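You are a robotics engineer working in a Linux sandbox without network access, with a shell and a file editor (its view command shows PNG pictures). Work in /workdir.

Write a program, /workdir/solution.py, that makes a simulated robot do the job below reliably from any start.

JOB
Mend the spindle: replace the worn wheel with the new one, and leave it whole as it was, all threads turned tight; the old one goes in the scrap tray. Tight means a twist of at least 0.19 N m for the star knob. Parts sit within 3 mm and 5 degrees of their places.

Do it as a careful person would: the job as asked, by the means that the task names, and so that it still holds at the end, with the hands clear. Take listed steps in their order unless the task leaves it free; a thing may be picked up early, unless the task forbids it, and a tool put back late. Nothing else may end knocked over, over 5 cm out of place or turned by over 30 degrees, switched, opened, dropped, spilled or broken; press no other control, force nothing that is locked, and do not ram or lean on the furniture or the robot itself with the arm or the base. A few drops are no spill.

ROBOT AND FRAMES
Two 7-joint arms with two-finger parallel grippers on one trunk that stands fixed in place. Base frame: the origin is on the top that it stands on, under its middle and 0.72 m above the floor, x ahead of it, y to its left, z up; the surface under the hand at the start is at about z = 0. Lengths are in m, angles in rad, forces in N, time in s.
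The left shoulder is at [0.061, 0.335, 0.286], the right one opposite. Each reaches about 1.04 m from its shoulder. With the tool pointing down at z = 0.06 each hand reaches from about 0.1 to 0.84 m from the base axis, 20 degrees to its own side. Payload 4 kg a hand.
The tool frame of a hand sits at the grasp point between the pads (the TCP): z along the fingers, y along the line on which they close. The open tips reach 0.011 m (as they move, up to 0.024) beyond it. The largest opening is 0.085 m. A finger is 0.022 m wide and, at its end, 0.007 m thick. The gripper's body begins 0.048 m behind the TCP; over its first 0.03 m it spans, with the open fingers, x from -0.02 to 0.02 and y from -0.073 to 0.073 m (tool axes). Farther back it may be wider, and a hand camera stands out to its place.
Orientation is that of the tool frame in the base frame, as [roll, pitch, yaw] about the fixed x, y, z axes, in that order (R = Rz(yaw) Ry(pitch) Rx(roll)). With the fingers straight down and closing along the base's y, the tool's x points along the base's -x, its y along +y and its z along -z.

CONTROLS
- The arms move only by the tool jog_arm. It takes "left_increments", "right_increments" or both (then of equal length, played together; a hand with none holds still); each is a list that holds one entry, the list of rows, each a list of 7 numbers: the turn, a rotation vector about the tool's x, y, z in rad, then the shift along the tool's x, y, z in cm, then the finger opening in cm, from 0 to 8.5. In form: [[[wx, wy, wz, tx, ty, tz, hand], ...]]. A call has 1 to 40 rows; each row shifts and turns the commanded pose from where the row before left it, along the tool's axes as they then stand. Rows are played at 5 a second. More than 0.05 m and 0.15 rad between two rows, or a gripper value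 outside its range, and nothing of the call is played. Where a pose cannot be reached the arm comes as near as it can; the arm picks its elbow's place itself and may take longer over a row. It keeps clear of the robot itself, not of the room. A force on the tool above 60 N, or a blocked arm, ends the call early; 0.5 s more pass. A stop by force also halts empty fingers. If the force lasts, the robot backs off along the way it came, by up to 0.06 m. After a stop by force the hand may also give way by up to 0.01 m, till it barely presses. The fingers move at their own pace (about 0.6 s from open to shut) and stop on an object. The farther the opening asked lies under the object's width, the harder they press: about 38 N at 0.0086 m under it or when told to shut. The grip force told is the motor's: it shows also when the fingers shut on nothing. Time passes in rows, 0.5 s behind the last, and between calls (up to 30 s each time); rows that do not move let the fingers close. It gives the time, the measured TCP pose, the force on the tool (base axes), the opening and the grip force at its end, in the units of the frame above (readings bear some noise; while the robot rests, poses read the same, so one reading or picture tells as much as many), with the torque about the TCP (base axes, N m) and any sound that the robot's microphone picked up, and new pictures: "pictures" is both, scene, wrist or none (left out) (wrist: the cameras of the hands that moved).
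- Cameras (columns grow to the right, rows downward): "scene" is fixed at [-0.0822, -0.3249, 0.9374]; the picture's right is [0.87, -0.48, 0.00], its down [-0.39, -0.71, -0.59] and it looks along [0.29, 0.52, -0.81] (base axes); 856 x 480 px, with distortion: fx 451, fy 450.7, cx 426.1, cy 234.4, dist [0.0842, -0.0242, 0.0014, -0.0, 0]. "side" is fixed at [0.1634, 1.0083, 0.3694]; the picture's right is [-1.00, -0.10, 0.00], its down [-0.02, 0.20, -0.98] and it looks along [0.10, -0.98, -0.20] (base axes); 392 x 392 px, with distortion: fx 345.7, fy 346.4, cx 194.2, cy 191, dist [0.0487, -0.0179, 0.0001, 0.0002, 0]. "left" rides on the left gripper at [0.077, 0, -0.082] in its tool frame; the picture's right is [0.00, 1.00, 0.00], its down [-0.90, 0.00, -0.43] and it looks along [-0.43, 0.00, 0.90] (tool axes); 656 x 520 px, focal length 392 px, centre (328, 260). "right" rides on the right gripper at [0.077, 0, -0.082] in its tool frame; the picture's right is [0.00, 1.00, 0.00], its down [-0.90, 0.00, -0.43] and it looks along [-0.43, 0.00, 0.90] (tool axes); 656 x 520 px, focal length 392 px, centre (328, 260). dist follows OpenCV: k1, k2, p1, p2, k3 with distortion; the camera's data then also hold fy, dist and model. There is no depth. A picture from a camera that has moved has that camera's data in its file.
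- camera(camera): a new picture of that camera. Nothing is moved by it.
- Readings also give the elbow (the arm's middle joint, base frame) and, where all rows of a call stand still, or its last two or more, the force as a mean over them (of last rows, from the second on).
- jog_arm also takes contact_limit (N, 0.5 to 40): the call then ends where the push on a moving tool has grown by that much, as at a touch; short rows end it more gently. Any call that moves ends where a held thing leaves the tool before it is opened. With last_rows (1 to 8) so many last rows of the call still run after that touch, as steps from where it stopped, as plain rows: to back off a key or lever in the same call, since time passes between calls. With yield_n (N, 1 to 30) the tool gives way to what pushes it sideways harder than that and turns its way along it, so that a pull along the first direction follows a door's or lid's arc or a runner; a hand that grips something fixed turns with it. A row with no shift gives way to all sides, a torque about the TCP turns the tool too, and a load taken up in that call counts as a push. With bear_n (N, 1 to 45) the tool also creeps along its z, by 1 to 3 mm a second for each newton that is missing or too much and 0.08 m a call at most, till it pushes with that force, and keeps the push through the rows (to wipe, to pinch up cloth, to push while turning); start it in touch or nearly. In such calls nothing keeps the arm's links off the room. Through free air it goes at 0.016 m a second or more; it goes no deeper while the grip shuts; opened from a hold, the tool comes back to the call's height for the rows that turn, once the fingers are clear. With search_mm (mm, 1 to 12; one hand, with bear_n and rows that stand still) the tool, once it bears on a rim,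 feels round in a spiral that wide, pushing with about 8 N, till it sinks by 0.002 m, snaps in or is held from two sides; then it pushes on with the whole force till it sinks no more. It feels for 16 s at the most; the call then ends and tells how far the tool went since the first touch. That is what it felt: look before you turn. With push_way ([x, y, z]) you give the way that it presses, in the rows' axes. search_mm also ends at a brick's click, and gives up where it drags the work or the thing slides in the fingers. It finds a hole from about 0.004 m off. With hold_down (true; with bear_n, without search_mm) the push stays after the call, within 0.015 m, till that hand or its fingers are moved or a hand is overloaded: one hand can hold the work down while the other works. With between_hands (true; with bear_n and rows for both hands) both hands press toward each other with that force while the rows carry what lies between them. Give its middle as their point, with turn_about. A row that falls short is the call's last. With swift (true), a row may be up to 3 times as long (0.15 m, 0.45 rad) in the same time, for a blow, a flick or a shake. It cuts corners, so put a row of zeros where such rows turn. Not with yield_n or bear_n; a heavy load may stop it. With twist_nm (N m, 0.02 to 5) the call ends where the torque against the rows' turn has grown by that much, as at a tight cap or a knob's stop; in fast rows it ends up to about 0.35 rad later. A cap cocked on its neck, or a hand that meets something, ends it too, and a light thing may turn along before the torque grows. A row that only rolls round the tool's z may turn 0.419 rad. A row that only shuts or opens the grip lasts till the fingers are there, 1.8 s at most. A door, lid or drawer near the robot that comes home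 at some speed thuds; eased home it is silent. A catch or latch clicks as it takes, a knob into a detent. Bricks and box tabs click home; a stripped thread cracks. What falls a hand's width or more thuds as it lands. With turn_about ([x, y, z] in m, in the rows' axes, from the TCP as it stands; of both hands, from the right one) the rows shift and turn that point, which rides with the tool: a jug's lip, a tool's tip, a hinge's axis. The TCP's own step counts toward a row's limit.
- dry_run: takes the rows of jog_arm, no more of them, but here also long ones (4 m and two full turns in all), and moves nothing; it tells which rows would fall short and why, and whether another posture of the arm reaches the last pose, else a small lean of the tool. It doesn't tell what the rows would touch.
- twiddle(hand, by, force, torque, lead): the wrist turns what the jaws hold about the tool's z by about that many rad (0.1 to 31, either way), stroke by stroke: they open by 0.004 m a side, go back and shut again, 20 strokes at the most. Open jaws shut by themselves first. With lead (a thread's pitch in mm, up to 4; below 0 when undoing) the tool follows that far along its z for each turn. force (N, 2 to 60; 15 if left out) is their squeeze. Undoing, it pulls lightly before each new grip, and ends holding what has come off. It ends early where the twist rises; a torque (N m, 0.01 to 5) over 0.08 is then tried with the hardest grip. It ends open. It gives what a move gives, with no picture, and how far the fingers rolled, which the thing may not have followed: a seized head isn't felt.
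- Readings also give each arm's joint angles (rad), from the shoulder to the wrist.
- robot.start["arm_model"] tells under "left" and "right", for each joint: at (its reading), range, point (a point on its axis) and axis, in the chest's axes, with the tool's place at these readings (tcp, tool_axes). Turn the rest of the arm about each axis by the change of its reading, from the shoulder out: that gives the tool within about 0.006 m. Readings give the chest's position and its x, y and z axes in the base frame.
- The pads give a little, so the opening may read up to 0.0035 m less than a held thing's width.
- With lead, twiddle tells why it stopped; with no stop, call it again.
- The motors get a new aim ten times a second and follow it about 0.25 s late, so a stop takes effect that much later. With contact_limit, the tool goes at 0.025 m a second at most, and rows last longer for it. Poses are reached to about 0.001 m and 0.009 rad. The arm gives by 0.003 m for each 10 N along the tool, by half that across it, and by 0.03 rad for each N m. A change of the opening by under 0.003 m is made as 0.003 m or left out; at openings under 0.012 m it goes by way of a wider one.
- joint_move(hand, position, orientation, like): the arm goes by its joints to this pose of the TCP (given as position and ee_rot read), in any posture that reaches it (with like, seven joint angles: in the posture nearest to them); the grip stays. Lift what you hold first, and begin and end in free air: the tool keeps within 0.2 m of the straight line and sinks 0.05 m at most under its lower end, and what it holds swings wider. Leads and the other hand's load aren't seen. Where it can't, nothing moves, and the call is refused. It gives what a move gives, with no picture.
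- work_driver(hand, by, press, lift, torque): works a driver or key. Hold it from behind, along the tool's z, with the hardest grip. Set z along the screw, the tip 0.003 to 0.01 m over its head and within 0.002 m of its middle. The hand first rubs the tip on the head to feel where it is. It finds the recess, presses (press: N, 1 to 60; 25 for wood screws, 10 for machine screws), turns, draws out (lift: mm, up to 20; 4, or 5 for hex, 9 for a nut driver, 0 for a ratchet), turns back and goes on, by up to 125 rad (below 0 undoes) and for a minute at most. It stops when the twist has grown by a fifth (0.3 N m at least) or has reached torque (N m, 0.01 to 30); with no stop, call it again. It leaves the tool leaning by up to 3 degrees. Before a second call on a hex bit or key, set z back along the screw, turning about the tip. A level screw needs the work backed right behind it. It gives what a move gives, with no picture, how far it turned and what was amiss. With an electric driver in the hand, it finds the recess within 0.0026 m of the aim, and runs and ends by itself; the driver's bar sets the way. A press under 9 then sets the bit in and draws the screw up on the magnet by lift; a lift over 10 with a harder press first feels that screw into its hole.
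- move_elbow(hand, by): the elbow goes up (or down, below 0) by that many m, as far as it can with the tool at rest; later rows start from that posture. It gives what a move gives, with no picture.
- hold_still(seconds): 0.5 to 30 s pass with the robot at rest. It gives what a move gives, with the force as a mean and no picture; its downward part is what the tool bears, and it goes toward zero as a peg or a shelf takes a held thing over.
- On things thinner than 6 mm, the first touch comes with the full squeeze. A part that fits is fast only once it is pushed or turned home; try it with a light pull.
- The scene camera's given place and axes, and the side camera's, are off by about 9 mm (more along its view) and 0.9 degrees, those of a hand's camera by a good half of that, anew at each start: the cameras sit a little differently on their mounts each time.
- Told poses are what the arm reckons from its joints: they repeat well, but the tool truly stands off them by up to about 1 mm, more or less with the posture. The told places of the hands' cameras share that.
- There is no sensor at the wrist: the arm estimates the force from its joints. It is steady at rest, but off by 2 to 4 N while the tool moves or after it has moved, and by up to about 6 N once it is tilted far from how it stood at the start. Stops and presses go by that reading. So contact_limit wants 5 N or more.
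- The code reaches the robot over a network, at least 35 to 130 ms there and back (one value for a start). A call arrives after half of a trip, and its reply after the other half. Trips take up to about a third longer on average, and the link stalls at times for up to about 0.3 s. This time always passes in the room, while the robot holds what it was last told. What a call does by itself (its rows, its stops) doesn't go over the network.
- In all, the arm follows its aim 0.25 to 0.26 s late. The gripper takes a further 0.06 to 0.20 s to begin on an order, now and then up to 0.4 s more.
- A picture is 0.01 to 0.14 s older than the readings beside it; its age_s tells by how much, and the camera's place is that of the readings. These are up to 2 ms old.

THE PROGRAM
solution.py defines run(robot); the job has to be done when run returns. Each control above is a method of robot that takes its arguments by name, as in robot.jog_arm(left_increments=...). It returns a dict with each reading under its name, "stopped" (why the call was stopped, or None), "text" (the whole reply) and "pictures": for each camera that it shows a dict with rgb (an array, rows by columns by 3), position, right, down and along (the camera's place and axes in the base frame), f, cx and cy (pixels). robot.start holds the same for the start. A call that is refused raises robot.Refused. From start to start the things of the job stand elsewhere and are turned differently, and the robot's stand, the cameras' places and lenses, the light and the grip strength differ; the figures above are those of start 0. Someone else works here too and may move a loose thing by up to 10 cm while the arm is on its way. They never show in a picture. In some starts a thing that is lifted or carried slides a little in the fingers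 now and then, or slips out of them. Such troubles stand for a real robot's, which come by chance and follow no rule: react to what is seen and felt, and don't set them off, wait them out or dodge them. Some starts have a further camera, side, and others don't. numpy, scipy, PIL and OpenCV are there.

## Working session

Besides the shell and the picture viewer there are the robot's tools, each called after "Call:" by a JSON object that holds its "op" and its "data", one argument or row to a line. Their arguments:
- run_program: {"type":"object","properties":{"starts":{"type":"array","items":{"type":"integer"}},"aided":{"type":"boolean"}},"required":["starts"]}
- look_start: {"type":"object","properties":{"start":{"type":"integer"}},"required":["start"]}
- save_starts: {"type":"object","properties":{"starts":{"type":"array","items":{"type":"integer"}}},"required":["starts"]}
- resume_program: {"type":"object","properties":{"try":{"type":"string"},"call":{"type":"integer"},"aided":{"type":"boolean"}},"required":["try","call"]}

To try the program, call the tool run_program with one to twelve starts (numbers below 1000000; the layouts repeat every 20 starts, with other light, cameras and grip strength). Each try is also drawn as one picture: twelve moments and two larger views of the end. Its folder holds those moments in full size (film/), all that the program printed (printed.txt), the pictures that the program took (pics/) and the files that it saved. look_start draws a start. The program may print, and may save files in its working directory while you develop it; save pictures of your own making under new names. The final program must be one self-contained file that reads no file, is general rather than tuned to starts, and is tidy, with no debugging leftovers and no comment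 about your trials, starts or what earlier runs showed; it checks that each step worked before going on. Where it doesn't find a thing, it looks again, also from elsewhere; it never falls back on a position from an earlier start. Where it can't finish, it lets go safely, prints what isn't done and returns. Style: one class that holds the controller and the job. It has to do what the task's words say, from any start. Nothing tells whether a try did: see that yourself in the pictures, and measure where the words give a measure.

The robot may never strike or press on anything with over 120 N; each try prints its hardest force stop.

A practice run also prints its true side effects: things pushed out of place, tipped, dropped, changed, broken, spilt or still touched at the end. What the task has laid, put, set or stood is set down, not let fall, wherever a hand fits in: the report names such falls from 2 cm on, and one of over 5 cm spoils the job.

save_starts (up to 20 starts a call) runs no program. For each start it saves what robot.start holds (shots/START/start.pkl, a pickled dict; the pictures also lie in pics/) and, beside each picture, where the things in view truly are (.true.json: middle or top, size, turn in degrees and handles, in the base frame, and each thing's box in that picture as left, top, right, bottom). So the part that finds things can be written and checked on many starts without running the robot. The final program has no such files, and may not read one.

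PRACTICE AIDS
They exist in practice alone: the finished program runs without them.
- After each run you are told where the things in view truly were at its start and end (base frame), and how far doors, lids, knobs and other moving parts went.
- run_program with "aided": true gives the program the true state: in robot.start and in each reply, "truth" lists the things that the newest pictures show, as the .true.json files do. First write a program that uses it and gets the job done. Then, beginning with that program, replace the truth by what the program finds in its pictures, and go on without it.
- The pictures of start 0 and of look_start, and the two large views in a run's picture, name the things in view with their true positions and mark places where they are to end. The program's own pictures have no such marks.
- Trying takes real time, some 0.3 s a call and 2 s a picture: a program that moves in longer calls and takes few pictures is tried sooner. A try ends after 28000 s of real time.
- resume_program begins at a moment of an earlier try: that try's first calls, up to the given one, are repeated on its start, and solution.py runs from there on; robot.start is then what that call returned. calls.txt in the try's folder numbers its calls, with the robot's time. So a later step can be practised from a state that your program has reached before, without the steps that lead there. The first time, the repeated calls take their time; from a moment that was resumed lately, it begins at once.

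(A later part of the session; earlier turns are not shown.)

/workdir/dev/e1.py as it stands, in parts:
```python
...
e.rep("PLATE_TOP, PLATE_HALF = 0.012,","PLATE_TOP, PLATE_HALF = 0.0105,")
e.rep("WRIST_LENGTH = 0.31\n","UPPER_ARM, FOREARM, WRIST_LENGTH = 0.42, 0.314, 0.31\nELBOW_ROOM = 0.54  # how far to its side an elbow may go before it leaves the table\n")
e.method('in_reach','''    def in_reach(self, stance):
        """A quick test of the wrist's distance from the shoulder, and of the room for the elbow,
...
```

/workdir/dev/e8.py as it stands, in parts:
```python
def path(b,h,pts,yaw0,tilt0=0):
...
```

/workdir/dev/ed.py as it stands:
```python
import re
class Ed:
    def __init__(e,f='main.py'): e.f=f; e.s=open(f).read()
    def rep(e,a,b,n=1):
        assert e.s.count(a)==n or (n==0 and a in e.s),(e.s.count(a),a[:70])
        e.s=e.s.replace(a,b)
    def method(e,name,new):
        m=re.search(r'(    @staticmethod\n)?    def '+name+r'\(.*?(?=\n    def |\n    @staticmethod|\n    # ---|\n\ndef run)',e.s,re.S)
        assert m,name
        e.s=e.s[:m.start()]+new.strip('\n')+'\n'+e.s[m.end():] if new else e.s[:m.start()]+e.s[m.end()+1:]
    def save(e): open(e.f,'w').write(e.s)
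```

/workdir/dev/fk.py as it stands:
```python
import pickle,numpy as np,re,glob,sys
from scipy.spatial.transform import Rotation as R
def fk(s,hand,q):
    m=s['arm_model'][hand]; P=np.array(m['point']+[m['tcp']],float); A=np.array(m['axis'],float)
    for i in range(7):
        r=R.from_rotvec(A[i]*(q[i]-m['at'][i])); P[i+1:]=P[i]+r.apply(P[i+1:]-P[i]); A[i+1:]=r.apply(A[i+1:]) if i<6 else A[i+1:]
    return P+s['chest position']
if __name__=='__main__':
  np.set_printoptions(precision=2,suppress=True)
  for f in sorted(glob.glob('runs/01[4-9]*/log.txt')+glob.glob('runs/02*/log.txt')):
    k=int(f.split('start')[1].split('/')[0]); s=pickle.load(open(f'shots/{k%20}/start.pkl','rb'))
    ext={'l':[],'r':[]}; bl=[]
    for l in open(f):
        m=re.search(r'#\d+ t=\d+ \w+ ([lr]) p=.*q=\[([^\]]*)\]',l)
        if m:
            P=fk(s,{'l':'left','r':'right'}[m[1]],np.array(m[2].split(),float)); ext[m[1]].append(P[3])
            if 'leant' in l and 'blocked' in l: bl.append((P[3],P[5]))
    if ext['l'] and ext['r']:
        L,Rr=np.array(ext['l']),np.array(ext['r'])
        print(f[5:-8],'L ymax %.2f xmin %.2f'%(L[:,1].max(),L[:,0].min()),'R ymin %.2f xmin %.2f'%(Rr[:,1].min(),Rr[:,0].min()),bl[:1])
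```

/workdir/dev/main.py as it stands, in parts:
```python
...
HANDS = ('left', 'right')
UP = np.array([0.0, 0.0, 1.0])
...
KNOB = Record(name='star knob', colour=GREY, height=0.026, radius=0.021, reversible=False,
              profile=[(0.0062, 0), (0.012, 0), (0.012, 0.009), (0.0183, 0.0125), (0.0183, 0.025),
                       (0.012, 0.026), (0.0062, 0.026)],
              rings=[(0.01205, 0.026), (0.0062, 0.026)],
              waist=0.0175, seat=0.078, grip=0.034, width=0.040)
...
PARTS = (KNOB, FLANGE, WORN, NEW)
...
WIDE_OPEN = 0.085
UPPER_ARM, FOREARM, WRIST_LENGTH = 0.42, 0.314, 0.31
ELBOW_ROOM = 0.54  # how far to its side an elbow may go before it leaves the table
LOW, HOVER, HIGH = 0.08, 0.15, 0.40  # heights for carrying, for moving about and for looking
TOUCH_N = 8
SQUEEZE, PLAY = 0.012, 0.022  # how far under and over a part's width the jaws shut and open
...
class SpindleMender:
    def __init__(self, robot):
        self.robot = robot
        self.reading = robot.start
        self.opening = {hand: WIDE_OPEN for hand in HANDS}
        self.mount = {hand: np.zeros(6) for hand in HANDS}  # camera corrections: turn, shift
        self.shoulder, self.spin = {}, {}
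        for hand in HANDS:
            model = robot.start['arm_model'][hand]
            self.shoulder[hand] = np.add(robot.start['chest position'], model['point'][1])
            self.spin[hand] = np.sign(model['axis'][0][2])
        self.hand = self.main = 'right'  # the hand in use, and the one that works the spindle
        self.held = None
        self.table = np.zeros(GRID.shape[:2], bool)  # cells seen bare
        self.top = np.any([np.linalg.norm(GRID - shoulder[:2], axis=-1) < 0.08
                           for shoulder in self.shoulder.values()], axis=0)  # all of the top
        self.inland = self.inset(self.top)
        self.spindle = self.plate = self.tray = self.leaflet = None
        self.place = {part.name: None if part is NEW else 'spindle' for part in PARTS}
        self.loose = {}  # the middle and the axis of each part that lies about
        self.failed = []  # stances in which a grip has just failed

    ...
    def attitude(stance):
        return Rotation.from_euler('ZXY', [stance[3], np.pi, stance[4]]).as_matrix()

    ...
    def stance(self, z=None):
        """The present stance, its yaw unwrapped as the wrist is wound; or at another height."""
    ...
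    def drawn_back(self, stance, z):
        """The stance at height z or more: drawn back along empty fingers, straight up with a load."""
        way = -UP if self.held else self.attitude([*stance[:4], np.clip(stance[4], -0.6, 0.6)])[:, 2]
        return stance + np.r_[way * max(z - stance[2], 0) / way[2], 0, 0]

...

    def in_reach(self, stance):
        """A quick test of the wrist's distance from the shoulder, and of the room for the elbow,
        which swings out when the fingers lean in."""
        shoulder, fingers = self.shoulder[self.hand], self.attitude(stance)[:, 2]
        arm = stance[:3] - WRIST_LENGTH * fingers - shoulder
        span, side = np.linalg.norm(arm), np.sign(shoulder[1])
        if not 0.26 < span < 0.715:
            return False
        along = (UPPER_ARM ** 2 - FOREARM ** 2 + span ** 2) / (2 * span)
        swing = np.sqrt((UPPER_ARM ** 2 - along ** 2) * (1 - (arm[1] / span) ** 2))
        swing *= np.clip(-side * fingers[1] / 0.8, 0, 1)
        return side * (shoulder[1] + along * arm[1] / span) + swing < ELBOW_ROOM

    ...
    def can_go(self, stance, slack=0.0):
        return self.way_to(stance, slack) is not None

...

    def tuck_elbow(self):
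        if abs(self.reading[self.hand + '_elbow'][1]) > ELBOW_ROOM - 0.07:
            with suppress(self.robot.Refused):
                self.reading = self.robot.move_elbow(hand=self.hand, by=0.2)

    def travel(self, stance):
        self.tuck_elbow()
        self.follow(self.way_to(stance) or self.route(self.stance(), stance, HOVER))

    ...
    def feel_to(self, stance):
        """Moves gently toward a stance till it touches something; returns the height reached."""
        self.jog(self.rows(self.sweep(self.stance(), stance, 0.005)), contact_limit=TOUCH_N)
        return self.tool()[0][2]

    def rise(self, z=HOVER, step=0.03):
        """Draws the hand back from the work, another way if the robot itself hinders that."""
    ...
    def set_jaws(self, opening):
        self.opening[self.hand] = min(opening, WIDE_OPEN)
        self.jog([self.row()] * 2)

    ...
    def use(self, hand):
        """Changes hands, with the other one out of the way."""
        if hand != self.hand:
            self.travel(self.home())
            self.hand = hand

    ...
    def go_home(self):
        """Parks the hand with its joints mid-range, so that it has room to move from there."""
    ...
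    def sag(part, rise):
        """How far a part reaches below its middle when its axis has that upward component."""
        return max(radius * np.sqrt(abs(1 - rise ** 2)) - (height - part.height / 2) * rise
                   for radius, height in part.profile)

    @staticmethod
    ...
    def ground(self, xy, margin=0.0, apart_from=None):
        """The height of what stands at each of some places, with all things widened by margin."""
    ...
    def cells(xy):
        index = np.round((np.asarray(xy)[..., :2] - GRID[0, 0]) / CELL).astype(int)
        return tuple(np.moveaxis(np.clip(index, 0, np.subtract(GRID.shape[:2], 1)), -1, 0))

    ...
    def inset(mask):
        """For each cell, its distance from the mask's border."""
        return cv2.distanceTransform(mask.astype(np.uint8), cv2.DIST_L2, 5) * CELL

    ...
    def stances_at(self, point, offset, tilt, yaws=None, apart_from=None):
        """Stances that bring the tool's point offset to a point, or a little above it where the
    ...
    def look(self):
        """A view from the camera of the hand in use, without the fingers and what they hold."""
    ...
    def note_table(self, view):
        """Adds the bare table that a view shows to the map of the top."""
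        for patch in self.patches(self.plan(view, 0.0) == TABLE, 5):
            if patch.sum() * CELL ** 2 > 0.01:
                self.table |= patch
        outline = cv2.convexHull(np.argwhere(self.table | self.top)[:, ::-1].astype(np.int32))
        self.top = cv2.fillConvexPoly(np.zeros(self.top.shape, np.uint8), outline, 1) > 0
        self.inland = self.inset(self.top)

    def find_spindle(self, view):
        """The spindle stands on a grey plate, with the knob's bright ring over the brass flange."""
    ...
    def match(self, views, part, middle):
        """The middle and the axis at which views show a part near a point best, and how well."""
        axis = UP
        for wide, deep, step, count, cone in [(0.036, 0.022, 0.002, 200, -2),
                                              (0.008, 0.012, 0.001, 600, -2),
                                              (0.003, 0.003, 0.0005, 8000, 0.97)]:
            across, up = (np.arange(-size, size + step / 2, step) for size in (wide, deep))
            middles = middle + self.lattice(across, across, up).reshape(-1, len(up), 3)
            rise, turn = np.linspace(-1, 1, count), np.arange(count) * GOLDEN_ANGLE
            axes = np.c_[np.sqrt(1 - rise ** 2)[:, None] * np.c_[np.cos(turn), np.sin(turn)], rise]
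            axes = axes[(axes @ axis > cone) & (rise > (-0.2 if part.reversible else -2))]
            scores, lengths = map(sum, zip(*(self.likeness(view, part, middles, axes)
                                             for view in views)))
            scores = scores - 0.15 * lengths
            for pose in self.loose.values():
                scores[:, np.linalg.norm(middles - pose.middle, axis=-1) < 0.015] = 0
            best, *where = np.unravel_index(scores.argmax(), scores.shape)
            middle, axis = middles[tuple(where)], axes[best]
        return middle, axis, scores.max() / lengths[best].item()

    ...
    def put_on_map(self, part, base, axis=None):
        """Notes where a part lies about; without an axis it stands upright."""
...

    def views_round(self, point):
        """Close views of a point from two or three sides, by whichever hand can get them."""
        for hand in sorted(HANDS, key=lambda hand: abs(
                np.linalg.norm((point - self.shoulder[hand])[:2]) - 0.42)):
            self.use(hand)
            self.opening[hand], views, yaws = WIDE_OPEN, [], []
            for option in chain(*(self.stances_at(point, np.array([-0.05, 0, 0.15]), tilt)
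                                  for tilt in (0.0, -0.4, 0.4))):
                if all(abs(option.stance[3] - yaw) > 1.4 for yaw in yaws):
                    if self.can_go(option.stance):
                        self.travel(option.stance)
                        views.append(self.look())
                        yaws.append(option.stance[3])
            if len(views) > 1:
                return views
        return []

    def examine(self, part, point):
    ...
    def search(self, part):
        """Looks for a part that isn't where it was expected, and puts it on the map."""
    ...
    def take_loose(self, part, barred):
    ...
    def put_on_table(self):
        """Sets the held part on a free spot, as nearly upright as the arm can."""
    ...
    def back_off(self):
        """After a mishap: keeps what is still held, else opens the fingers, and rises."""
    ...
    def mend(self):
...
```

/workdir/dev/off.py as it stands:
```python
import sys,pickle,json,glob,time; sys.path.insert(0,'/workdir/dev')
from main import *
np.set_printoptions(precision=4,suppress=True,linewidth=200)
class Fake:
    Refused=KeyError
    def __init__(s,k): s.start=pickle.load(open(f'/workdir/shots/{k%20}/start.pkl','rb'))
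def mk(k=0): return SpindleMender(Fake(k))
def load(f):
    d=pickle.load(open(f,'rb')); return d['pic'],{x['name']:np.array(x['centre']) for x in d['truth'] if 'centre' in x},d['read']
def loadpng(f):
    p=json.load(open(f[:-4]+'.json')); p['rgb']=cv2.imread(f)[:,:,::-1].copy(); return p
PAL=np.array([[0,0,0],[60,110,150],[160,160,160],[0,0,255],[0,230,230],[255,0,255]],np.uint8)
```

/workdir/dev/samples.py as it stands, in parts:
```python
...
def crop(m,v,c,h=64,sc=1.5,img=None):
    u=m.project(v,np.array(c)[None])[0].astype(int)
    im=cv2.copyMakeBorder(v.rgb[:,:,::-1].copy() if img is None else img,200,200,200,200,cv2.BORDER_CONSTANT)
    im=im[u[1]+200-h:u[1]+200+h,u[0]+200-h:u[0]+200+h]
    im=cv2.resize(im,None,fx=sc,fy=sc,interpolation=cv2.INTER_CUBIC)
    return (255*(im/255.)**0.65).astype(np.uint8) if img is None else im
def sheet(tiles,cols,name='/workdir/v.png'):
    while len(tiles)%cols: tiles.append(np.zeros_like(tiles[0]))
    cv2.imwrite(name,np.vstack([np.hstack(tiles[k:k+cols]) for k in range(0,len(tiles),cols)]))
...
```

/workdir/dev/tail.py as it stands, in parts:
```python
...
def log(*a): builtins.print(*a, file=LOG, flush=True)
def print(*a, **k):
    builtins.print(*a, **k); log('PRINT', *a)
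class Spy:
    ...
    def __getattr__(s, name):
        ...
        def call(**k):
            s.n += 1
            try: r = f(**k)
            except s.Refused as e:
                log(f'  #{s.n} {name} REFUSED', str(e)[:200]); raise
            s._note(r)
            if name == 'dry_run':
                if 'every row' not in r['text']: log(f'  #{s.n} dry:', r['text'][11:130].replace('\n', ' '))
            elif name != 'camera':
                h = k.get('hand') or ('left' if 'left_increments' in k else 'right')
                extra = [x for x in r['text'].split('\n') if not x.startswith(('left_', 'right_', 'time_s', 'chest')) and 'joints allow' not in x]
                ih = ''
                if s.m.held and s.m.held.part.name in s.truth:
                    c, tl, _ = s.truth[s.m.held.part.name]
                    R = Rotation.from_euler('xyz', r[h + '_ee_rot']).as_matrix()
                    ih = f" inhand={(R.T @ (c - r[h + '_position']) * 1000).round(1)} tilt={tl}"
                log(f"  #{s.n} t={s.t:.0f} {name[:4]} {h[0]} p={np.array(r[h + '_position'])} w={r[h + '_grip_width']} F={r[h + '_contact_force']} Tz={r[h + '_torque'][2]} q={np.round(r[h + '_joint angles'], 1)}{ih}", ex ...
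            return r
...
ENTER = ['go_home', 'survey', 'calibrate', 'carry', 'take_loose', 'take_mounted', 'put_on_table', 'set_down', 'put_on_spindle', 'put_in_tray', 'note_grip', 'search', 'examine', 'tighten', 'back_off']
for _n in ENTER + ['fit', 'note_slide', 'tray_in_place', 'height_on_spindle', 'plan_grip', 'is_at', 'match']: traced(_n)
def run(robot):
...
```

```bash
cd /workdir; cat > ev.sh <<'E'
#!/bin/bash
# events of a run
for d in runs/$1_start*; do echo "== $d"; grep -E "^(SIMSLIP|MATCH|PRINT|<plan_grip|Trace)|leant|move " $d/log.txt | sed -E "s/array//g; s/ +/ /g; s/'cost.*'hand'//; s/<plan_grip/G/; s/\{'stance': //; s/the (left|right) hand stopped on its way//" | grep -v "simulated slip" | cut -c1-${2:-125}; done
E
chmod +x ev.sh; ./ev.sh 023
```

```text
== runs/023_start20
SIMSLIP star knob [0.2612 0.074 0.1121]
MATCH star knob 3 score 0.17 tilt 159 true (0, ([0.382, 0.072, 0.013]), ([-185., -2., 49.]))
MATCH star knob 3 score 0.56 tilt 4 true (0, ([0.382, 0.072, 0.013]), ([ 1., -1., 0.]))
G worn wheel = '[ 0.3056 0.1232 0.0293 0.7857 -0.3 ]', : 'right', 'width': '0.054', 'swing': '-0.3'}
G new wheel = '[0.1625 0.2325 0.03 1.3962 0. ]', : 'right', 'width': '0.054', 'swing': '-1.232595164407831e-32'}
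SIMSLIP new wheel [0.1834 0.1276 0.0994]
MATCH new wheel 3 score -0.03 tilt 51 true (0, ([0.181, 0.134, 0.028]), ([ 30., -35., 93.]))
MATCH new wheel 3 score -0.03 tilt 75 true (0, ([0.181, 0.134, 0.028]), ([ 18., -66., 6.]))
MATCH new wheel 3 score 0.70 tilt 1 true (0, ([0.181, 0.134, 0.028]), ([-1., -1., 0.]))
G new wheel = '[0.1797 0.1343 0.0405 1.3259 0. ]', : 'right', 'width': '0.054', 'swing': '0.0'}
SIMSLIP new wheel [0.1803 0.1341 0.0798]
MATCH new wheel 3 score -0.01 tilt 92 true (0, ([0.173, 0.134, 0.028]), ([ 36., -25., 88.]))
MATCH new wheel 3 score -0.01 tilt 74 true (0, ([0.173, 0.134, 0.028]), ([ 22., -63., -2.]))
MATCH new wheel 3 score 0.71 tilt 1 true (0, ([0.173, 0.134, 0.028]), ([-1., -1., 0.]))
G new wheel = '[0.1724 0.1331 0.0405 1.6399 0. ]', : 'right', 'width': '0.054', 'swing': '0.0'}
G clamping flange = '[0.3022 0.0299 0.0295 0.9895 0. ]', : 'right', 'width': '0.03', 'swing': '0.0'}
G star knob = '[0.3827 0.0724 0.034 3.0046 0. ]', : 'right', 'width': '0.04', 'swing': '0.0'}
SIMSLIP star knob [0.3413 0.0776 0.0801]
MATCH star knob 3 score 0.21 tilt 163 true (180, ([0.352, 0.127, 0.013]), ([-158., -60., 49.]))
MATCH star knob 3 score 0.53 tilt 178 true (180, ([0.352, 0.127, 0.013]), ([ 0., -0., 0.]))
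G star knob = '[0.3523 0.1232 0.0225 1.6583 1.15 ]', : 'right', 'width': '0.042', 'swing': '-0.85'}
MATCH star knob 3 score 0.54 tilt 4 true (0, ([0.311, 0.098, 0.013]), ([-1., -1., 0.]))
G star knob = '[0.3104 0.0973 0.034 1.0501 0. ]', : 'right', 'width': '0.04', 'swing': '-6.162975822039155e-33'}
PRINT The spindle is mended and the worn wheel is in the scrap tray.
== runs/023_start41
SIMSLIP star knob [ 0.2046 -0.1953 0.1409]
MATCH star knob 3 score 0.12 tilt 145 true (180, ([ 0.143, -0.245, 0.013]), ([91., 83., 49.]))
MATCH star knob 3 score 0.48 tilt 178 true (180, ([ 0.143, -0.245, 0.013]), ([1., 0., 2.]))
G worn wheel = '[ 0.1825 -0.0555 0.03 2.0642 0. ]', : 'right', 'width': '0.054', 'swing': '0.0'}
G new wheel = '[ 0.115 -0.02 0.03 -1.4264 0. ]', : 'left', 'width': '0.054', 'swing': '-1.232595164407831e-32'}
G clamping flange = '[ 0.087 -0.1757 0.0295 -1.2247 0. ]', : 'left', 'width': '0.03', 'swing': '0.0'}
PRINT clamping flange: the clamping flange is not where it was
MATCH clamping flange 3 score -0.04 tilt 124 true (0, ([ 0.084, -0.086, 0.007]), ([ 24., -47., 54.]))
MATCH clamping flange 3 score 0.15 tilt 6 true (0, ([ 0.084, -0.086, 0.007]), ([145., -81., 51.]))
MATCH clamping flange 3 score 0.62 tilt 3 true (0, ([ 0.084, -0.086, 0.007]), ([1., 1., 1.]))
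G clamping flange = '[ 0.0849 -0.0846 0.0295 -1.5198 0. ]', : 'left', 'width': '0.03', 'swing': '0.0'}
SIMSLIP clamping flange [ 0.1956 -0.1541 0.1365]
MATCH clamping flange 3 score 0.16 tilt 6 true (0, ([ 0.168, -0.144, 0.017]), ([ 61., -23., 41.]))
MATCH clamping flange 3 score 0.65 tilt 0 true (0, ([ 0.168, -0.144, 0.017]), ([ 1., 2., -1.]))
G clamping flange = '[ 0.1685 -0.143 0.04 -0.4541 0. ]', : 'left', 'width': '0.03', 'swing': '3.0814879110195774e-33'}
SIMSLIP clamping flange [ 0.2028 -0.1577 0.1355]
MATCH clamping flange 3 score 0.16 tilt 4 true (0, ([ 0.171, -0.147, 0.017]), ([ 58., -20., 41.]))
MATCH clamping flange 3 score 0.59 tilt 2 true (0, ([ 0.171, -0.147, 0.017]), ([0., 0., 1.]))
G clamping flange = '[ 0.171 -0.1458 0.04 -0.7504 0. ]', : 'left', 'width': '0.03', 'swing': '0.0'}
G star knob = '[ 0.1465 -0.2444 0.0259 0.0875 -0.85 ]', : 'left', 'width': '0.042', 'swing': '1.15'}
MATCH star knob 3 score 0.51 tilt 174 true (0, ([ 0.112, -0.189, 0.013]), ([0., 1., 9.]))
G star knob = '[ 0.1143 -0.1854 0.0259 1.0762 -0.85 ]', : 'left', 'width': '0.042', 'swing': '1.15'}
 #547 t=866 jog_ l p=[ 0.1519 -0.1161 0.1425] w=0.0642 F=[-0.8, -1.7, 1.5] Tz=0.07 q=[ 0.1 0.9 -1.1 2.2 -1.3 -0. -0.7] ['the 
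PRINT star knob: : stopped in row 3 (left hand): the arm was blocked; the commanded pose is now the measured one
MATCH star knob 3 score 0.52 tilt 2 true (0, ([ 0.112, -0.189, 0.013]), ([0., 1., 1.]))
G star knob = '[ 0.1115 -0.188 0.034 -1.4791 0. ]', : 'left', 'width': '0.04', 'swing': '-1.232595164407831e-32'}
PRINT The spindle is mended and the worn wheel is in the scrap tray.
== runs/023_start47
G worn wheel = '[0.3471 0.1096 0.03 0.8357 0. ]', : 'left', 'width': '0.054', 'swing': '-6.162975822039155e-33'}
SIMSLIP worn wheel [0.3489 0.1107 0.0681]
MATCH worn wheel 3 score 0.05 tilt 88 true (0, ([0.349, 0.109, 0.018]), ([-75., -80., 75.]))
MATCH worn wheel 3 score 0.05 tilt 88 true (0, ([0.349, 0.109, 0.018]), ([-75., -59., 14.]))
MATCH worn wheel 3 score 0.51 tilt 2 true (0, ([0.349, 0.109, 0.018]), ([0., 0., 0.]))
G worn wheel = '[ 0.3485 0.1092 0.03 -1.863 0. ]', : 'left', 'width': '0.054', 'swing': '0.0'}
SIMSLIP worn wheel [ 0.2668 -0.1971 0.0803]
MATCH worn wheel 3 score 0.05 tilt 88 true (24, ([ 0.287, -0.168, 0.031]), ([-13., 197., 64.]))
MATCH worn wheel 3 score 0.05 tilt 88 true (24, ([ 0.287, -0.168, 0.031]), ([-14., 219., -2.]))
MATCH worn wheel 3 score 0.51 tilt 24 true (24, ([ 0.287, -0.168, 0.031]), ([0., 1., 1.]))
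G worn wheel = '[ 0.287 -0.1654 0.049 -1.5822 0. ]', : 'left', 'width': '0.054', 'swing': '0.42451426316309965'}
SIMSLIP worn wheel [ 0.3119 -0.1124 0.0836]
MATCH worn wheel 3 score 0.05 tilt 88 true (24, ([ 0.288, -0.167, 0.031]), ([-13., 197., 64.]))
MATCH worn wheel 3 score 0.05 tilt 90 true (24, ([ 0.288, -0.167, 0.031]), ([-14., 217., 1.]))
MATCH worn wheel 3 score 0.48 tilt 22 true (24, ([ 0.288, -0.167, 0.031]), ([ 0., -0., 0.]))
G worn wheel = '[ 0.2879 -0.1655 0.049 -1.5311 0. ]', : 'left', 'width': '0.054', 'swing': '0.3897854083294347'}
SIMSLIP worn wheel [ 0.3235 -0.0821 0.0814]
MATCH worn wheel 3 score 0.05 tilt 88 true (90, ([ 0.315, -0.078, 0.027]), ([-41., 107., 66.]))
MATCH worn wheel 3 score 0.05 tilt 88 true (90, ([ 0.315, -0.078, 0.027]), ([-41., 130., 1.]))
MATCH worn wheel 3 score 0.40 tilt 92 true (90, ([ 0.315, -0.078, 0.027]), ([-1., -1., 0.]))
G worn wheel = '[ 0.3139 -0.0802 0.0308 -1.6154 -0.3 ]', : 'right', 'width': '0.054', 'swing': '1.15'}
MATCH worn wheel 3 score 0.51 tilt 2 true (180, ([0.345, 0.111, 0.018]), ([-0., 0., -1.]))
G worn wheel = '[ 0.3446 0.1116 0.03 -0.3643 0. ]', : 'left', 'width': '0.054', 'swing': '3.0814879110195774e-33'}
G new wheel = '[0.2955 0.2222 0.03 1.1701 0. ]', : 'right', 'width': '0.054', 'swing': '0.0'}
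G clamping flange = '[0.2364 0.1525 0.0295 1.2225 0. ]', : 'right', 'width': '0.03', 'swing': '0.0'}
G star knob = '[0.3546 0.0195 0.034 0.8767 0. ]', : 'right', 'width': '0.04', 'swing': '0.0'}
PRINT The spindle is mended and the worn wheel is in the scrap tray.
```

```bash
cd /workdir; grep -n -B7 -A6 "#547 " runs/023_start41/log.txt | cut -c1-420; ls runs/023_start41
```

```text
2173-<fit star knob = fit [ 0.1075 -0.1934  0.0349] share 0.12
2174-<examine star knob = True
2175->take_loose star knob set()
2176-  #542 dry: ould fall short: row 16, 17, 18, 19 (row 16: joint 4 at its end (1 is at the shoulder); short by 0.007 m and 0.087 rad;
2177-  #543 dry: ould fall short: row 9, 10, 11, 12, 13, 14, 15, 16, 17, 18, 19, 20, 21, 22, 23, 24, 25, 26, 27, 28, 29, 30, 31, 32, 33 
2178-<plan_grip star knob = {'stance': '[ 0.1143 -0.1854  0.0259  1.0762 -0.85  ]', 'cost': '11.502114063615121', 'hand': 'left', 'width': '0.042', 'swing': '1.15'}
2179-  #546 t=864 jog_ l p=[ 0.1544 -0.1124  0.1535] w=0.0642 F=[-1.3, -1.3, 2.0] Tz=0.07 q=[ 0.3  0.7 -0.8  2.2 -1.   0.4 -0.9] 
2180:  #547 t=866 jog_ l p=[ 0.1519 -0.1161  0.1425] w=0.0642 F=[-0.8, -1.7, 1.5] Tz=0.07 q=[ 0.1  0.9 -1.1  2.2 -1.3 -0.  -0.7] ['the left upper arm leant on something, up to 28 N', 'stops so far: 1', 'stopped in row 3 (left hand): the arm was blocked; the commanded pose is now the measured one']
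2181-PRINT star knob: the left hand stopped on its way: stopped in row 3 (left hand): the arm was blocked; the commanded pose is now the measured one
2182->back_off
2183-  #548 t=867 jog_ l p=[ 0.1518 -0.116   0.1424] w=0.0764 F=[-1.2, -1.7, 1.5] Tz=0.12 q=[ 0.1  0.9 -1.1  2.2 -1.3 -0.  -0.7] ['stops so far: 1']
2184-  #550 t=868 jog_ l p=[ 0.1543 -0.1113  0.1498] w=0.0764 F=[-1.5, -1.7, 0.5] Tz=0.12 q=[ 0.2  0.8 -1.   2.2 -1.3  0.1 -0.7] ['stops so far: 1']
2185->search star knob
2186-  #551 t=869 jog_ l p=[ 0.1544 -0.1112  0.1498] w=0.0851 F=[-1.4, -1.7, 0.7] Tz=0.12 q=[ 0.2  0.8 -1.   2.2 -1.3  0.1 -0.7] ['stops so far: 1']
calls.txt
ex_1.pkl
ex_10.pkl
ex_11.pkl
ex_2.pkl
ex_3.pkl
ex_4.pkl
ex_5.pkl
ex_6.pkl
ex_7.pkl
ex_8.pkl
ex_9.pkl
film
film.png
log.txt
pics
printed.txt
solution.py
```

```bash
cd /workdir; cat > dev/t5.py <<'E'
import sys; sys.path.insert(0,'dev')
from fk import *
np.set_printoptions(precision=2,suppress=True,linewidth=200)
rows=[]
for f in sorted(glob.glob('runs/01[4-9]*/log.txt')+glob.glob('runs/02*/log.txt')):
    k=int(f.split('start')[1].split('/')[0]); s=pickle.load(open(f'shots/{k%20}/start.pkl','rb'))
    for l in open(f):
        m=re.search(r'#\d+ t=\d+ jog_ ([lr]) p=.*q=\[([^\]]*)\]',l)
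        if m:
            q=np.array(m[2].split(),float); P=fk(s,{'l':'left','r':'right'}[m[1]],q)
            S,E,W,T=P[1],P[3],P[5],P[7]; fi=(T-W)/np.linalg.norm(T-W); u=(W-S)/np.linalg.norm(W-S)
            up=np.array([0,0,1.])-u*u[2]; up/=np.linalg.norm(up); sd=np.cross(u,up)
            e=E-S; act=np.arctan2(e@sd,e@up); nat=np.arctan2(-fi@sd,-fi@up)
            rows.append([np.arccos(-fi[2]),act,nat,-fi@sd,-fi@up,np.linalg.norm(W-S),*q])
A=np.array(rows); print(len(A))
import cv2
im=np.full((500,1000,3),255,np.uint8)
for j,c in enumerate((2,3)):
  for r in A:
    cv2.circle(im,(int(250+500*j+r[c]*(130 if j==0 else 230)),int(250-r[1]*130)),2,(0,0,255) if r[0]>0.7 else (0,160,0) if r[0]>0.15 else (255,0,0),-1)
  cv2.line(im,(500*j,250),(500*j+500,250),(0,0,0)); cv2.line(im,(500*j+250,0),(500*j+250,500),(0,0,0))
  for y in (120,380): cv2.line(im,(500*j,y),(500*j+500,y),(200,200,200))
cv2.imwrite('v.png',im)
v=A[A[:,0]<0.15]; print(np.percentile(abs(v[:,1]),[50,90,99,100]))
E
python3 dev/t5.py
```

```text
4443
[0.21 0.69 0.87 1.64]
```

View /workdir/v.png

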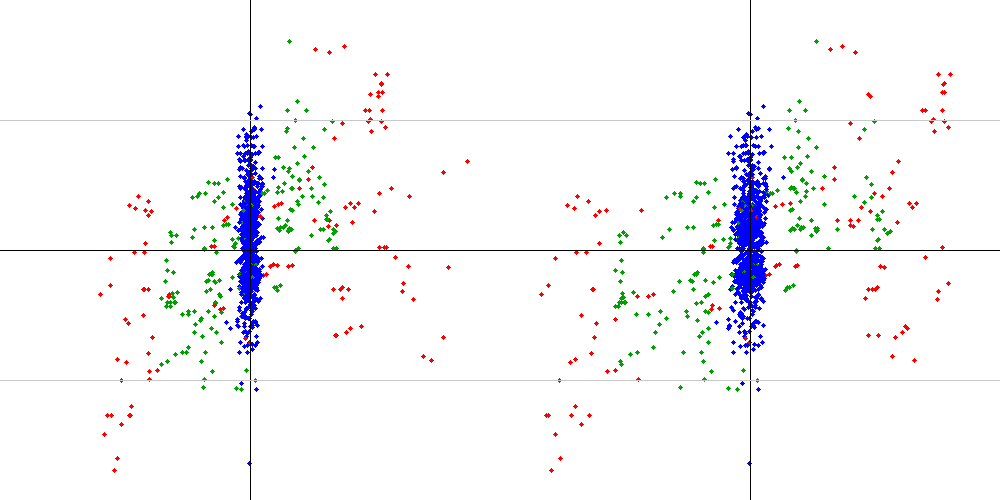

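```bash
cd /workdir/dev; cat > e5.py <<'E'
from ed import Ed
e=Ed()
e.rep("UPPER_ARM, FOREARM, WRIST_LENGTH = 0.42, 0.314, 0.31\nELBOW_ROOM = 0.54  # how far to its side an elbow may go before it leaves the table\n","WRIST_LENGTH = 0.31\n")
e.method('in_reach','''    def in_reach(self, stance):
        """A quick test of the wrist's distance from the shoulder."""
        wrist = stance[:3] - WRIST_LENGTH * self.attitude(stance)[:, 2]
        return 0.26 < np.linalg.norm(wrist - self.shoulder[self.hand]) < 0.715
''')
e.method('tuck_elbow','')
e.rep("        self.tuck_elbow()\n","",2)
e.method('jog','''    def elbow_room(self):
        """How far the elbow is from the table's far and side edges, where walls may stand."""
        return self.leeway[self.cells(self.reading[self.hand + '_elbow'])]

    def jog(self, rows, **options):
        """Plays rows, watching the elbow in between; returns why they were stopped, or None."""
        while rows:
            if self.elbow_room() < 0.12:
                with suppress(self.robot.Refused):
                    self.reading = self.robot.move_elbow(hand=self.hand, by=0.15)
            count = 40 if options else max(int((self.elbow_room() - 0.05) / 0.025), 2)
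            self.reading = self.robot.jog_arm(
                **{self.hand + '_increments': [rows[:count]]}, pictures='none', **options)
            if self.reading['stopped']:
                return self.reading['stopped']
            rows = rows[count:]
        return None
''')
e.rep("        self.inland = self.inset(self.top)\n        self.spindle","        self.inland = self.leeway = self.inset(self.top)\n        self.spindle")
e.rep("""outline, 1) > 0
        self.inland = self.inset(self.top)
""","""outline, 1) > 0
        self.inland = self.inset(self.top)
        self.leeway = self.inset(np.maximum.accumulate(self.top[::-1])[::-1])
""")
e.save()
e=Ed('tail.py')
e.rep("q={np.round(r[h + '_joint angles'], 1)}{ih}","q={np.round(r[h + '_joint angles'], 1)} er={s.m.leeway[s.m.cells(r[h + '_elbow'])]:.2f}{ih}")
e.rep("for _n in ENTER + ['fit', ","for _n in ENTER + ['measure', ")
e.save()
E
python3 e5.py; cat > d4.py <<'E'

class Swinger(SpindleMender):
    def calibrate(self, hand): pass
    def carry(self, part, goal):
        rng = np.random.default_rng(1)
        for hand in HANDS:
            self.use(hand); n = 0
            for _ in range(400):
                xy = self.spindle + rng.uniform(-0.17, 0.17, 2); t = rng.choice([-0.85, 1.15])
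                opts = self.stances_at(np.r_[xy, 0.12], np.zeros(3), t)
                side = np.sign(self.shoulder[hand][1])
                opts = [o for o in opts if -side * self.attitude(o.stance)[1, 2] > 0.5]
                if not opts: continue
                st = opts[rng.integers(len(opts))].stance
                if not self.can_go(st): continue
                try:
                    log('GO', hand, st); self.travel(st); self.feel_to(st - [0, 0, 0.01, 0, 0]); self.rise()
                except RuntimeError as e: print(str(e)[:100]); self.back_off(); self.go_home()
                n += 1
                if n == 5: break
        raise LookupError('end')
def run(robot):
    spy = Spy(robot); m = Swinger(spy); spy.m = m
    try: m.mend()
    except Exception:
        log(traceback.format_exc()); builtins.print('CRASH', traceback.format_exc()[-400:])
E
cat main.py tail.py d4.py > ../solution.py; cd ..; python3 -c "import solution" && rm log.txt
```

```text
(no output)
```

Call:
{"op": "run_program", "data": {
  "starts": [41,47],
  "aided": true
}}

```text
start 41: the program ran to its end; ended at 123 s after 108 calls; force stops 0; side effects: none; picture: runs/024_start41/film.png
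truly, at the start (base frame, m): spacer ring middle [0.228, -0.168, 0.024], turned -45.0 degrees; new wheel middle [0.117, -0.02, 0.018], turned 62.0 degrees; clamping flange middle [0.228, -0.168, 0.071], turned -45.0 degrees; star knob middle [0.228, -0.168, 0.091], turned -45.0 degrees; worn wheel middle [0.228, -0.168, 0.046], turned -45.0 degrees; scrap tray top [0.402, -0.305, 0.004], turned -45.0 degrees; leaflet middle [0.421, -0.048, 0.133], turned -39.0 degrees; scrap tray middle [0.402, -0.305, 0.013], turned -45.0 degrees
truly, at the end (base frame, m): spacer ring middle [0.228, -0.168, 0.024], turned -45.0 degrees; new wheel middle [0.117, -0.02, 0.018], turned 62.0 degrees; clamping flange middle [0.228, -0.168, 0.071], turned -45.0 degrees; star knob middle [0.228, -0.168, 0.091], turned -45.0 degrees; worn wheel middle [0.228, -0.168, 0.046], turned -45.0 degrees; scrap tray top [0.402, -0.305, 0.004], turned -45.0 degrees; leaflet middle [0.421, -0.048, 0.133], turned -39.0 degrees
Stopped: end. Not done: star knob to the table, clamping flange to the table, worn wheel to the tray, new wheel to the spindle, clamping flange to the spindle, star knob to the spindle

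start 47: the program ran to its end; ended at 145 s after 115 calls; force stops 0; side effects: none; picture: runs/024_start47/film.png
truly, at the start (base frame, m): spacer ring middle [0.243, 0.02, 0.024], turned -90.0 degrees; new wheel middle [0.298, 0.22, 0.018], turned 35.0 degrees; clamping flange middle [0.243, 0.02, 0.071], turned -90.0 degrees; star knob middle [0.243, 0.02, 0.091], turned -90.0 degrees; worn wheel middle [0.243, 0.02, 0.046], turned -90.0 degrees; scrap tray top [0.268, -0.2, 0.004], turned -90.0 degrees; leaflet middle [0.535, 0.059, 0.133], turned -94.0 degrees; scrap tray middle [0.268, -0.2, 0.013], turned -90.0 degrees
truly, at the end (base frame, m): spacer ring middle [0.243, 0.02, 0.024], turned -90.0 degrees; new wheel middle [0.298, 0.22, 0.018], turned 35.0 degrees; clamping flange middle [0.243, 0.02, 0.071], turned -90.0 degrees; star knob middle [0.243, 0.02, 0.091], turned -90.0 degrees; worn wheel middle [0.243, 0.02, 0.046], turned -90.0 degrees; scrap tray top [0.268, -0.2, 0.004], turned -90.0 degrees
Stopped: end. Not done: star knob to the table, clamping flange to the table, worn wheel to the tray, new wheel to the spindle, clamping flange to the spindle, star knob to the spindle
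```

```bash
cd /workdir; for k in 41 47; do grep -E "GO|er=0\.(0|1[0-4])|leant|move " runs/024_start$k/log.txt | sed -E 's/ w=.*Tz=[-0-9.]+//' | cut -c1-170 | head -40; grep -c dry: runs/024_start$k/log.txt;  grep dry: runs/024_start$k/log.txt | sed -E 's/.*\(row [0-9]+: //' | cut -c1-40 | sort | uniq -c | sort -rn | head -4; done
```

```text
  #2 t=9 join l p=[0.3502 0.2454 0.4   ] q=[ 0.4 -0.   0.1  1.6  0.   1.6  0. ] er=0.13 
GO left [ 0.2482 -0.3407  0.12    0.7964 -0.85  ]
GO left [ 0.3176 -0.1671  0.12   -0.8016  1.15  ]
GO left [ 0.3294 -0.247   0.1245  0.9584 -0.85  ]
  #46 t=67 jog_ l p=[ 0.3345 -0.2216  0.1509] q=[ 0.3  1.3 -1.4  1.2  0.8  1.2 -2.1] er=0.09 
  #47 t=70 move l p=[ 0.334  -0.2217  0.1504] q=[ 0.7  0.9 -0.2  1.2 -0.5  1.1 -1.4] er=0.24 
GO left [ 0.2155 -0.3045  0.12    0.763  -0.85  ]
GO left [ 0.3165 -0.2547  0.1217  0.935  -0.85  ]
  #69 t=89 jog_ l p=[0.363  0.2241 0.3853] q=[ 0.1  0.1 -0.3  1.6  0.   1.6 -0.1] er=0.13 
  #70 t=90 jog_ l p=[0.3497 0.2445 0.3996] q=[ 0.  -0.  -0.3  1.6 -0.   1.6  0. ] er=0.13 
GO right [ 0.3078 -0.166   0.12    2.402   1.15  ]
GO right [ 0.3254 -0.1416  0.12    2.433   1.15  ]
GO right [ 0.3513 -0.1484  0.12    1.7726  1.15  ]
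GO right [ 0.3469 -0.1768  0.12    2.0065  1.15  ]
GO right [ 0.3174 -0.2997  0.12    2.2362  1.15  ]
0
GO left [ 0.2469  0.1783  0.12    0.8043 -0.85  ]
GO left [ 0.3954 -0.0388  0.12   -1.4382  1.15  ]
GO left [ 0.3543 -0.0057  0.12   -1.7569  1.15  ]
GO left [ 0.185   0.1232  0.12   -2.2343  1.15  ]
GO left [ 0.21   -0.0757  0.1209 -1.8185  1.15  ]
GO right [ 0.328  -0.0495  0.12   -0.9838 -0.85  ]
GO right [ 0.2569 -0.0507  0.12    2.4638  1.15  ]
  #80 t=92 jog_ r p=[ 0.2865 -0.0633  0.1488] q=[-0.6  0.9 -1.3  2.4  0.5  0.3  0.8] er=0.07 
  #81 t=97 move r p=[ 0.2871 -0.0632  0.1493] q=[-0.2  0.5 -0.6  2.4 -1.1  0.5  2.5] er=0.21 ['right hand out of reach, approached as far as the arm can: row 1']
GO right [ 0.4027  0.0306  0.12   -1.2828 -0.85  ]
GO right [0.2813 0.167  0.12   0.8546 1.15  ]
GO right [ 0.2526  0.0113  0.12   -0.738  -0.85  ]
  #109 t=135 jog_ r p=[ 0.2737 -0.0068  0.15  ] q=[-0.3  1.1 -1.3  1.9  0.3  0.8 -1.7] er=0.14 
  #110 t=136 jog_ r p=[ 0.2736 -0.007   0.1502] q=[-0.3  1.1 -1.3  1.9  0.3  0.8 -1.7] er=0.14 
  #112 t=137 jog_ r p=[ 0.3394 -0.0855  0.1937] q=[-0.5  1.  -1.3  1.8  0.3  1.2 -1.6] er=0.10 
  #113 t=140 move r p=[ 0.3388 -0.085   0.1935] q=[ 0.1  0.6 -0.3  1.8 -0.5  1.2 -0.8] er=0.27 ['right hand out of reach, approached as far as the arm can: row 1']
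1
      1 joint 4 at its end (1 is at the shoulder
```

```bash
cd /workdir/dev; sed -i 's|max(int((self.elbow_room() - 0.05) / 0.025), 2)|max(int((self.elbow_room() - 0.06) / 0.03), 2)|' main.py; cat >> samples.py <<'E'
def exams(key='',positive=True,pat='*'):
    for f in sorted(glob.glob(f'/workdir/runs/{pat}/ex_*.pkl')):
        d=pickle.load(open(f,'rb'))
        if not d['part'].startswith(key) or d['part'] not in d['truth']: continue
        c=d['truth'][d['part']][0]
        if positive is not None and (np.all(abs(c-d['point'])<[0.036,0.036,0.024]))!=positive: continue
        d['file']=f.split('/')[-2][:3]+'/'+f.split('/')[-2][9:]+f.split('/')[-1][2:-4]; d['guess']=d['point'][:2]
        m=mk(0); m.loose=d['loose']; m.spindle=d['spindle']; views=d['views']
        for v in views: v.rgb=v.shade; v.shade=np.sqrt(v.shade.astype(np.float32)+0.5)
        yield d,m,views,next(p for p in PARTS if p.name==d['part'])
E
cat > t6.py <<'E'
from samples import *
tiles=[]
for d,m,views,part in exams('star'):
    c,tl,yw=d['truth'][part.name]; print(d['file'],c,tl,d['out'])
    for v in views: tiles+=[crop(m,v,c,48,1.5)]
    for v in views: tiles+=[crop(m,v,c,48,1.5,PAL[v.colour])]
sheet(tiles,6)
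E
python3 t6.py
```

```text
023/20_10 [0.352 0.127 0.013] 180 (array([0.352, 0.127, 0.013]), array([ 0.0028, -0.0315, -0.9995]), np.float64(0.5311155551748279))
023/20_11 [0.311 0.098 0.013] 0 (array([0.3101, 0.0967, 0.013 ]), array([0.0456, 0.0584, 0.9972]), np.float64(0.5377226811048945))
023/20_2 [0.382 0.072 0.013] 0 (array([0.383 , 0.0715, 0.013 ]), array([-0.0159,  0.0612,  0.998 ]), np.float64(0.5649338186989237))
023/41_10 [ 0.112 -0.189  0.013] 0 (array([ 0.1124, -0.1881,  0.022 ]), array([ 0.1014,  0.0136, -0.9947]), np.float64(0.50739556730761))
023/41_11 [ 0.112 -0.189  0.013] 0 (array([ 0.1124, -0.1881,  0.014 ]), array([-0.0275, -0.0156,  0.9995]), np.float64(0.517777018971094))
023/41_2 [ 0.143 -0.245  0.013] 180 (array([ 0.1435, -0.2445,  0.015 ]), array([ 0.0028, -0.0315, -0.9995]), np.float64(0.48488597729144595))
```

View /workdir/v.png

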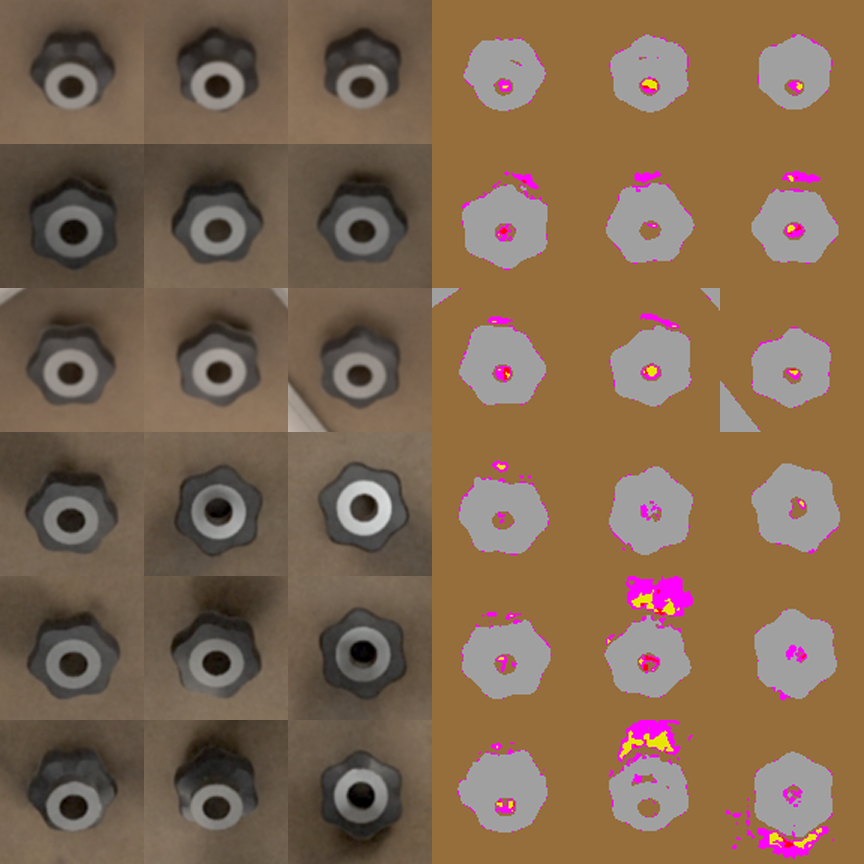

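```bash
cd /workdir/dev; cat > e6.py <<'E'
from ed import Ed
e=Ed()
e.rep('''        return max(radius * np.sqrt(abs(1 - rise ** 2)) - (height - part.height / 2) * rise
                   for radius, height in part.profile)
''','''        return np.max([radius * np.sqrt(abs(1 - rise ** 2)) - (height - part.height / 2) * rise
                       for radius, height in part.profile], axis=0)
''')
e.rep('''            scores = scores - 0.15 * lengths
            for pose in self.loose.values():
                scores[:, np.linalg.norm(middles - pose.middle, axis=-1) < 0.015] = 0
''','''            lowest = middles[..., 2] - self.sag(part, axes[:, 2])[:, None, None]
            possible = abs(lowest - (support := self.ground(middles[:, 0, :2], part.radius)[:, None]) / 2) < support / 2 + 0.005
            for pose in self.loose.values():
                possible &= np.linalg.norm(middles - pose.middle, axis=-1) > 0.015
            scores = np.where(possible, scores - 0.15 * lengths, 0)
''')
e.rep('''            possible = abs(lowest - (support := self.ground(middles[:, 0, :2], part.radius)[:, None]) / 2) < support / 2 + 0.005
''','''            support = self.ground(middles[:, 0, :2], part.radius)[:, None]
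            possible = (lowest > -0.005) & (lowest < support + 0.005)
''')
e.method('views_round','''    def views_round(self, point):
        """Close, slanting views of a point from several sides, by whichever hand can get them."""
        for hand in sorted(HANDS, key=lambda hand: abs(
                np.linalg.norm((point - self.shoulder[hand])[:2]) - 0.42)):
            self.use(hand)
            self.opening[hand], views, yaws = WIDE_OPEN, [], []
            for option in chain(*(self.stances_at(point, np.array([-0.06, 0, 0.14]), tilt)
                                  for tilt in (0.0, 0.3))):
                if (len(views) < 3 and all(abs(option.stance[3] - yaw) > 1.3 for yaw in yaws)
                        and self.can_go(option.stance)):
                    self.travel(option.stance)
                    views.append(self.look())
                    yaws.append(option.stance[3])
            if len(views) > 1:
                return views
        return []
''')
e.save()
E
python3 e6.py; cat > d5.py <<'E'

class Placer(SpindleMender):
    def calibrate(self, hand):
        if hand == self.main: super().calibrate(hand)
    def carry(self, part, goal):
        rng = np.random.default_rng(int(abs(self.robot.start['pictures']['scene']['position'][0]) * 1e5))
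        super().carry(KNOB, 'table')
        for t1, t2 in [(0, 0), (-0.85, 1.15), (-0.6, 1.0), (1.15, -0.85), (0.0, 0.7)]:
            try:
                self.force = t1
                try: self.take_loose(KNOB, set())
                finally: self.force = None
                h = self.held
                for _ in range(40):
                    xy = self.spindle + (np.array([rng.choice([-1, 1]) * rng.uniform(0.048, 0.056), rng.uniform(-0.022, 0.022)])) @ self.plate.axes
                    for up in (0.028, 0.04, 0.052):
                        opts = self.stances_at(np.r_[xy, up], h.offset + h.axis * 0.013, t2)
                        if opts: break
                    st = next((o.stance for o in opts[:4] if o.cost < 3 and self.can_go(o.stance)), None)
                    if st is not None: break
                else: self.put_on_table(); continue
                self.travel(self.drawn_back(st, LOW)); self.feel_to(st - [0, 0, 0.04, 0, 0]); self.held = None; self.set_jaws(h.width + 0.025); self.rise()
                self.put_on_map(KNOB, np.r_[xy, 0]); self.search(KNOB)
                super().carry(KNOB, 'table')
            except RuntimeError as e:
                print('ERR', str(e)[:90]); self.back_off(); self.place[KNOB.name] = None if not self.held else 'hand'; super().carry(KNOB, 'table')
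            while self.loose[KNOB.name].tumbled: super().carry(KNOB, 'table')
        raise LookupError('end')
    force = None
    def grips(self, part):
        if self.force is None: yield from super().grips(part); return
        pose = self.loose[part.name]; self.opening[self.hand] = part.width + PLAY
        for g in self.stances_at(pose.base + (part.grip - 0.016) * UP, np.array([0, 0, 0.016 if not self.force else 0.01]), self.force, None, part.name):
            g.hand, g.width, g.swing = self.hand, part.width, self.force
            yield g
def run(robot):
    spy = Spy(robot); m = Placer(spy); spy.m = m
    try: m.mend()
    except Exception:
        log(traceback.format_exc()); builtins.print('CRASH', traceback.format_exc()[-400:])
E
cat main.py tail.py d5.py > ../solution.py; cd ..; python3 -c "import solution" && rm log.txt
```

```text
(no output)
```

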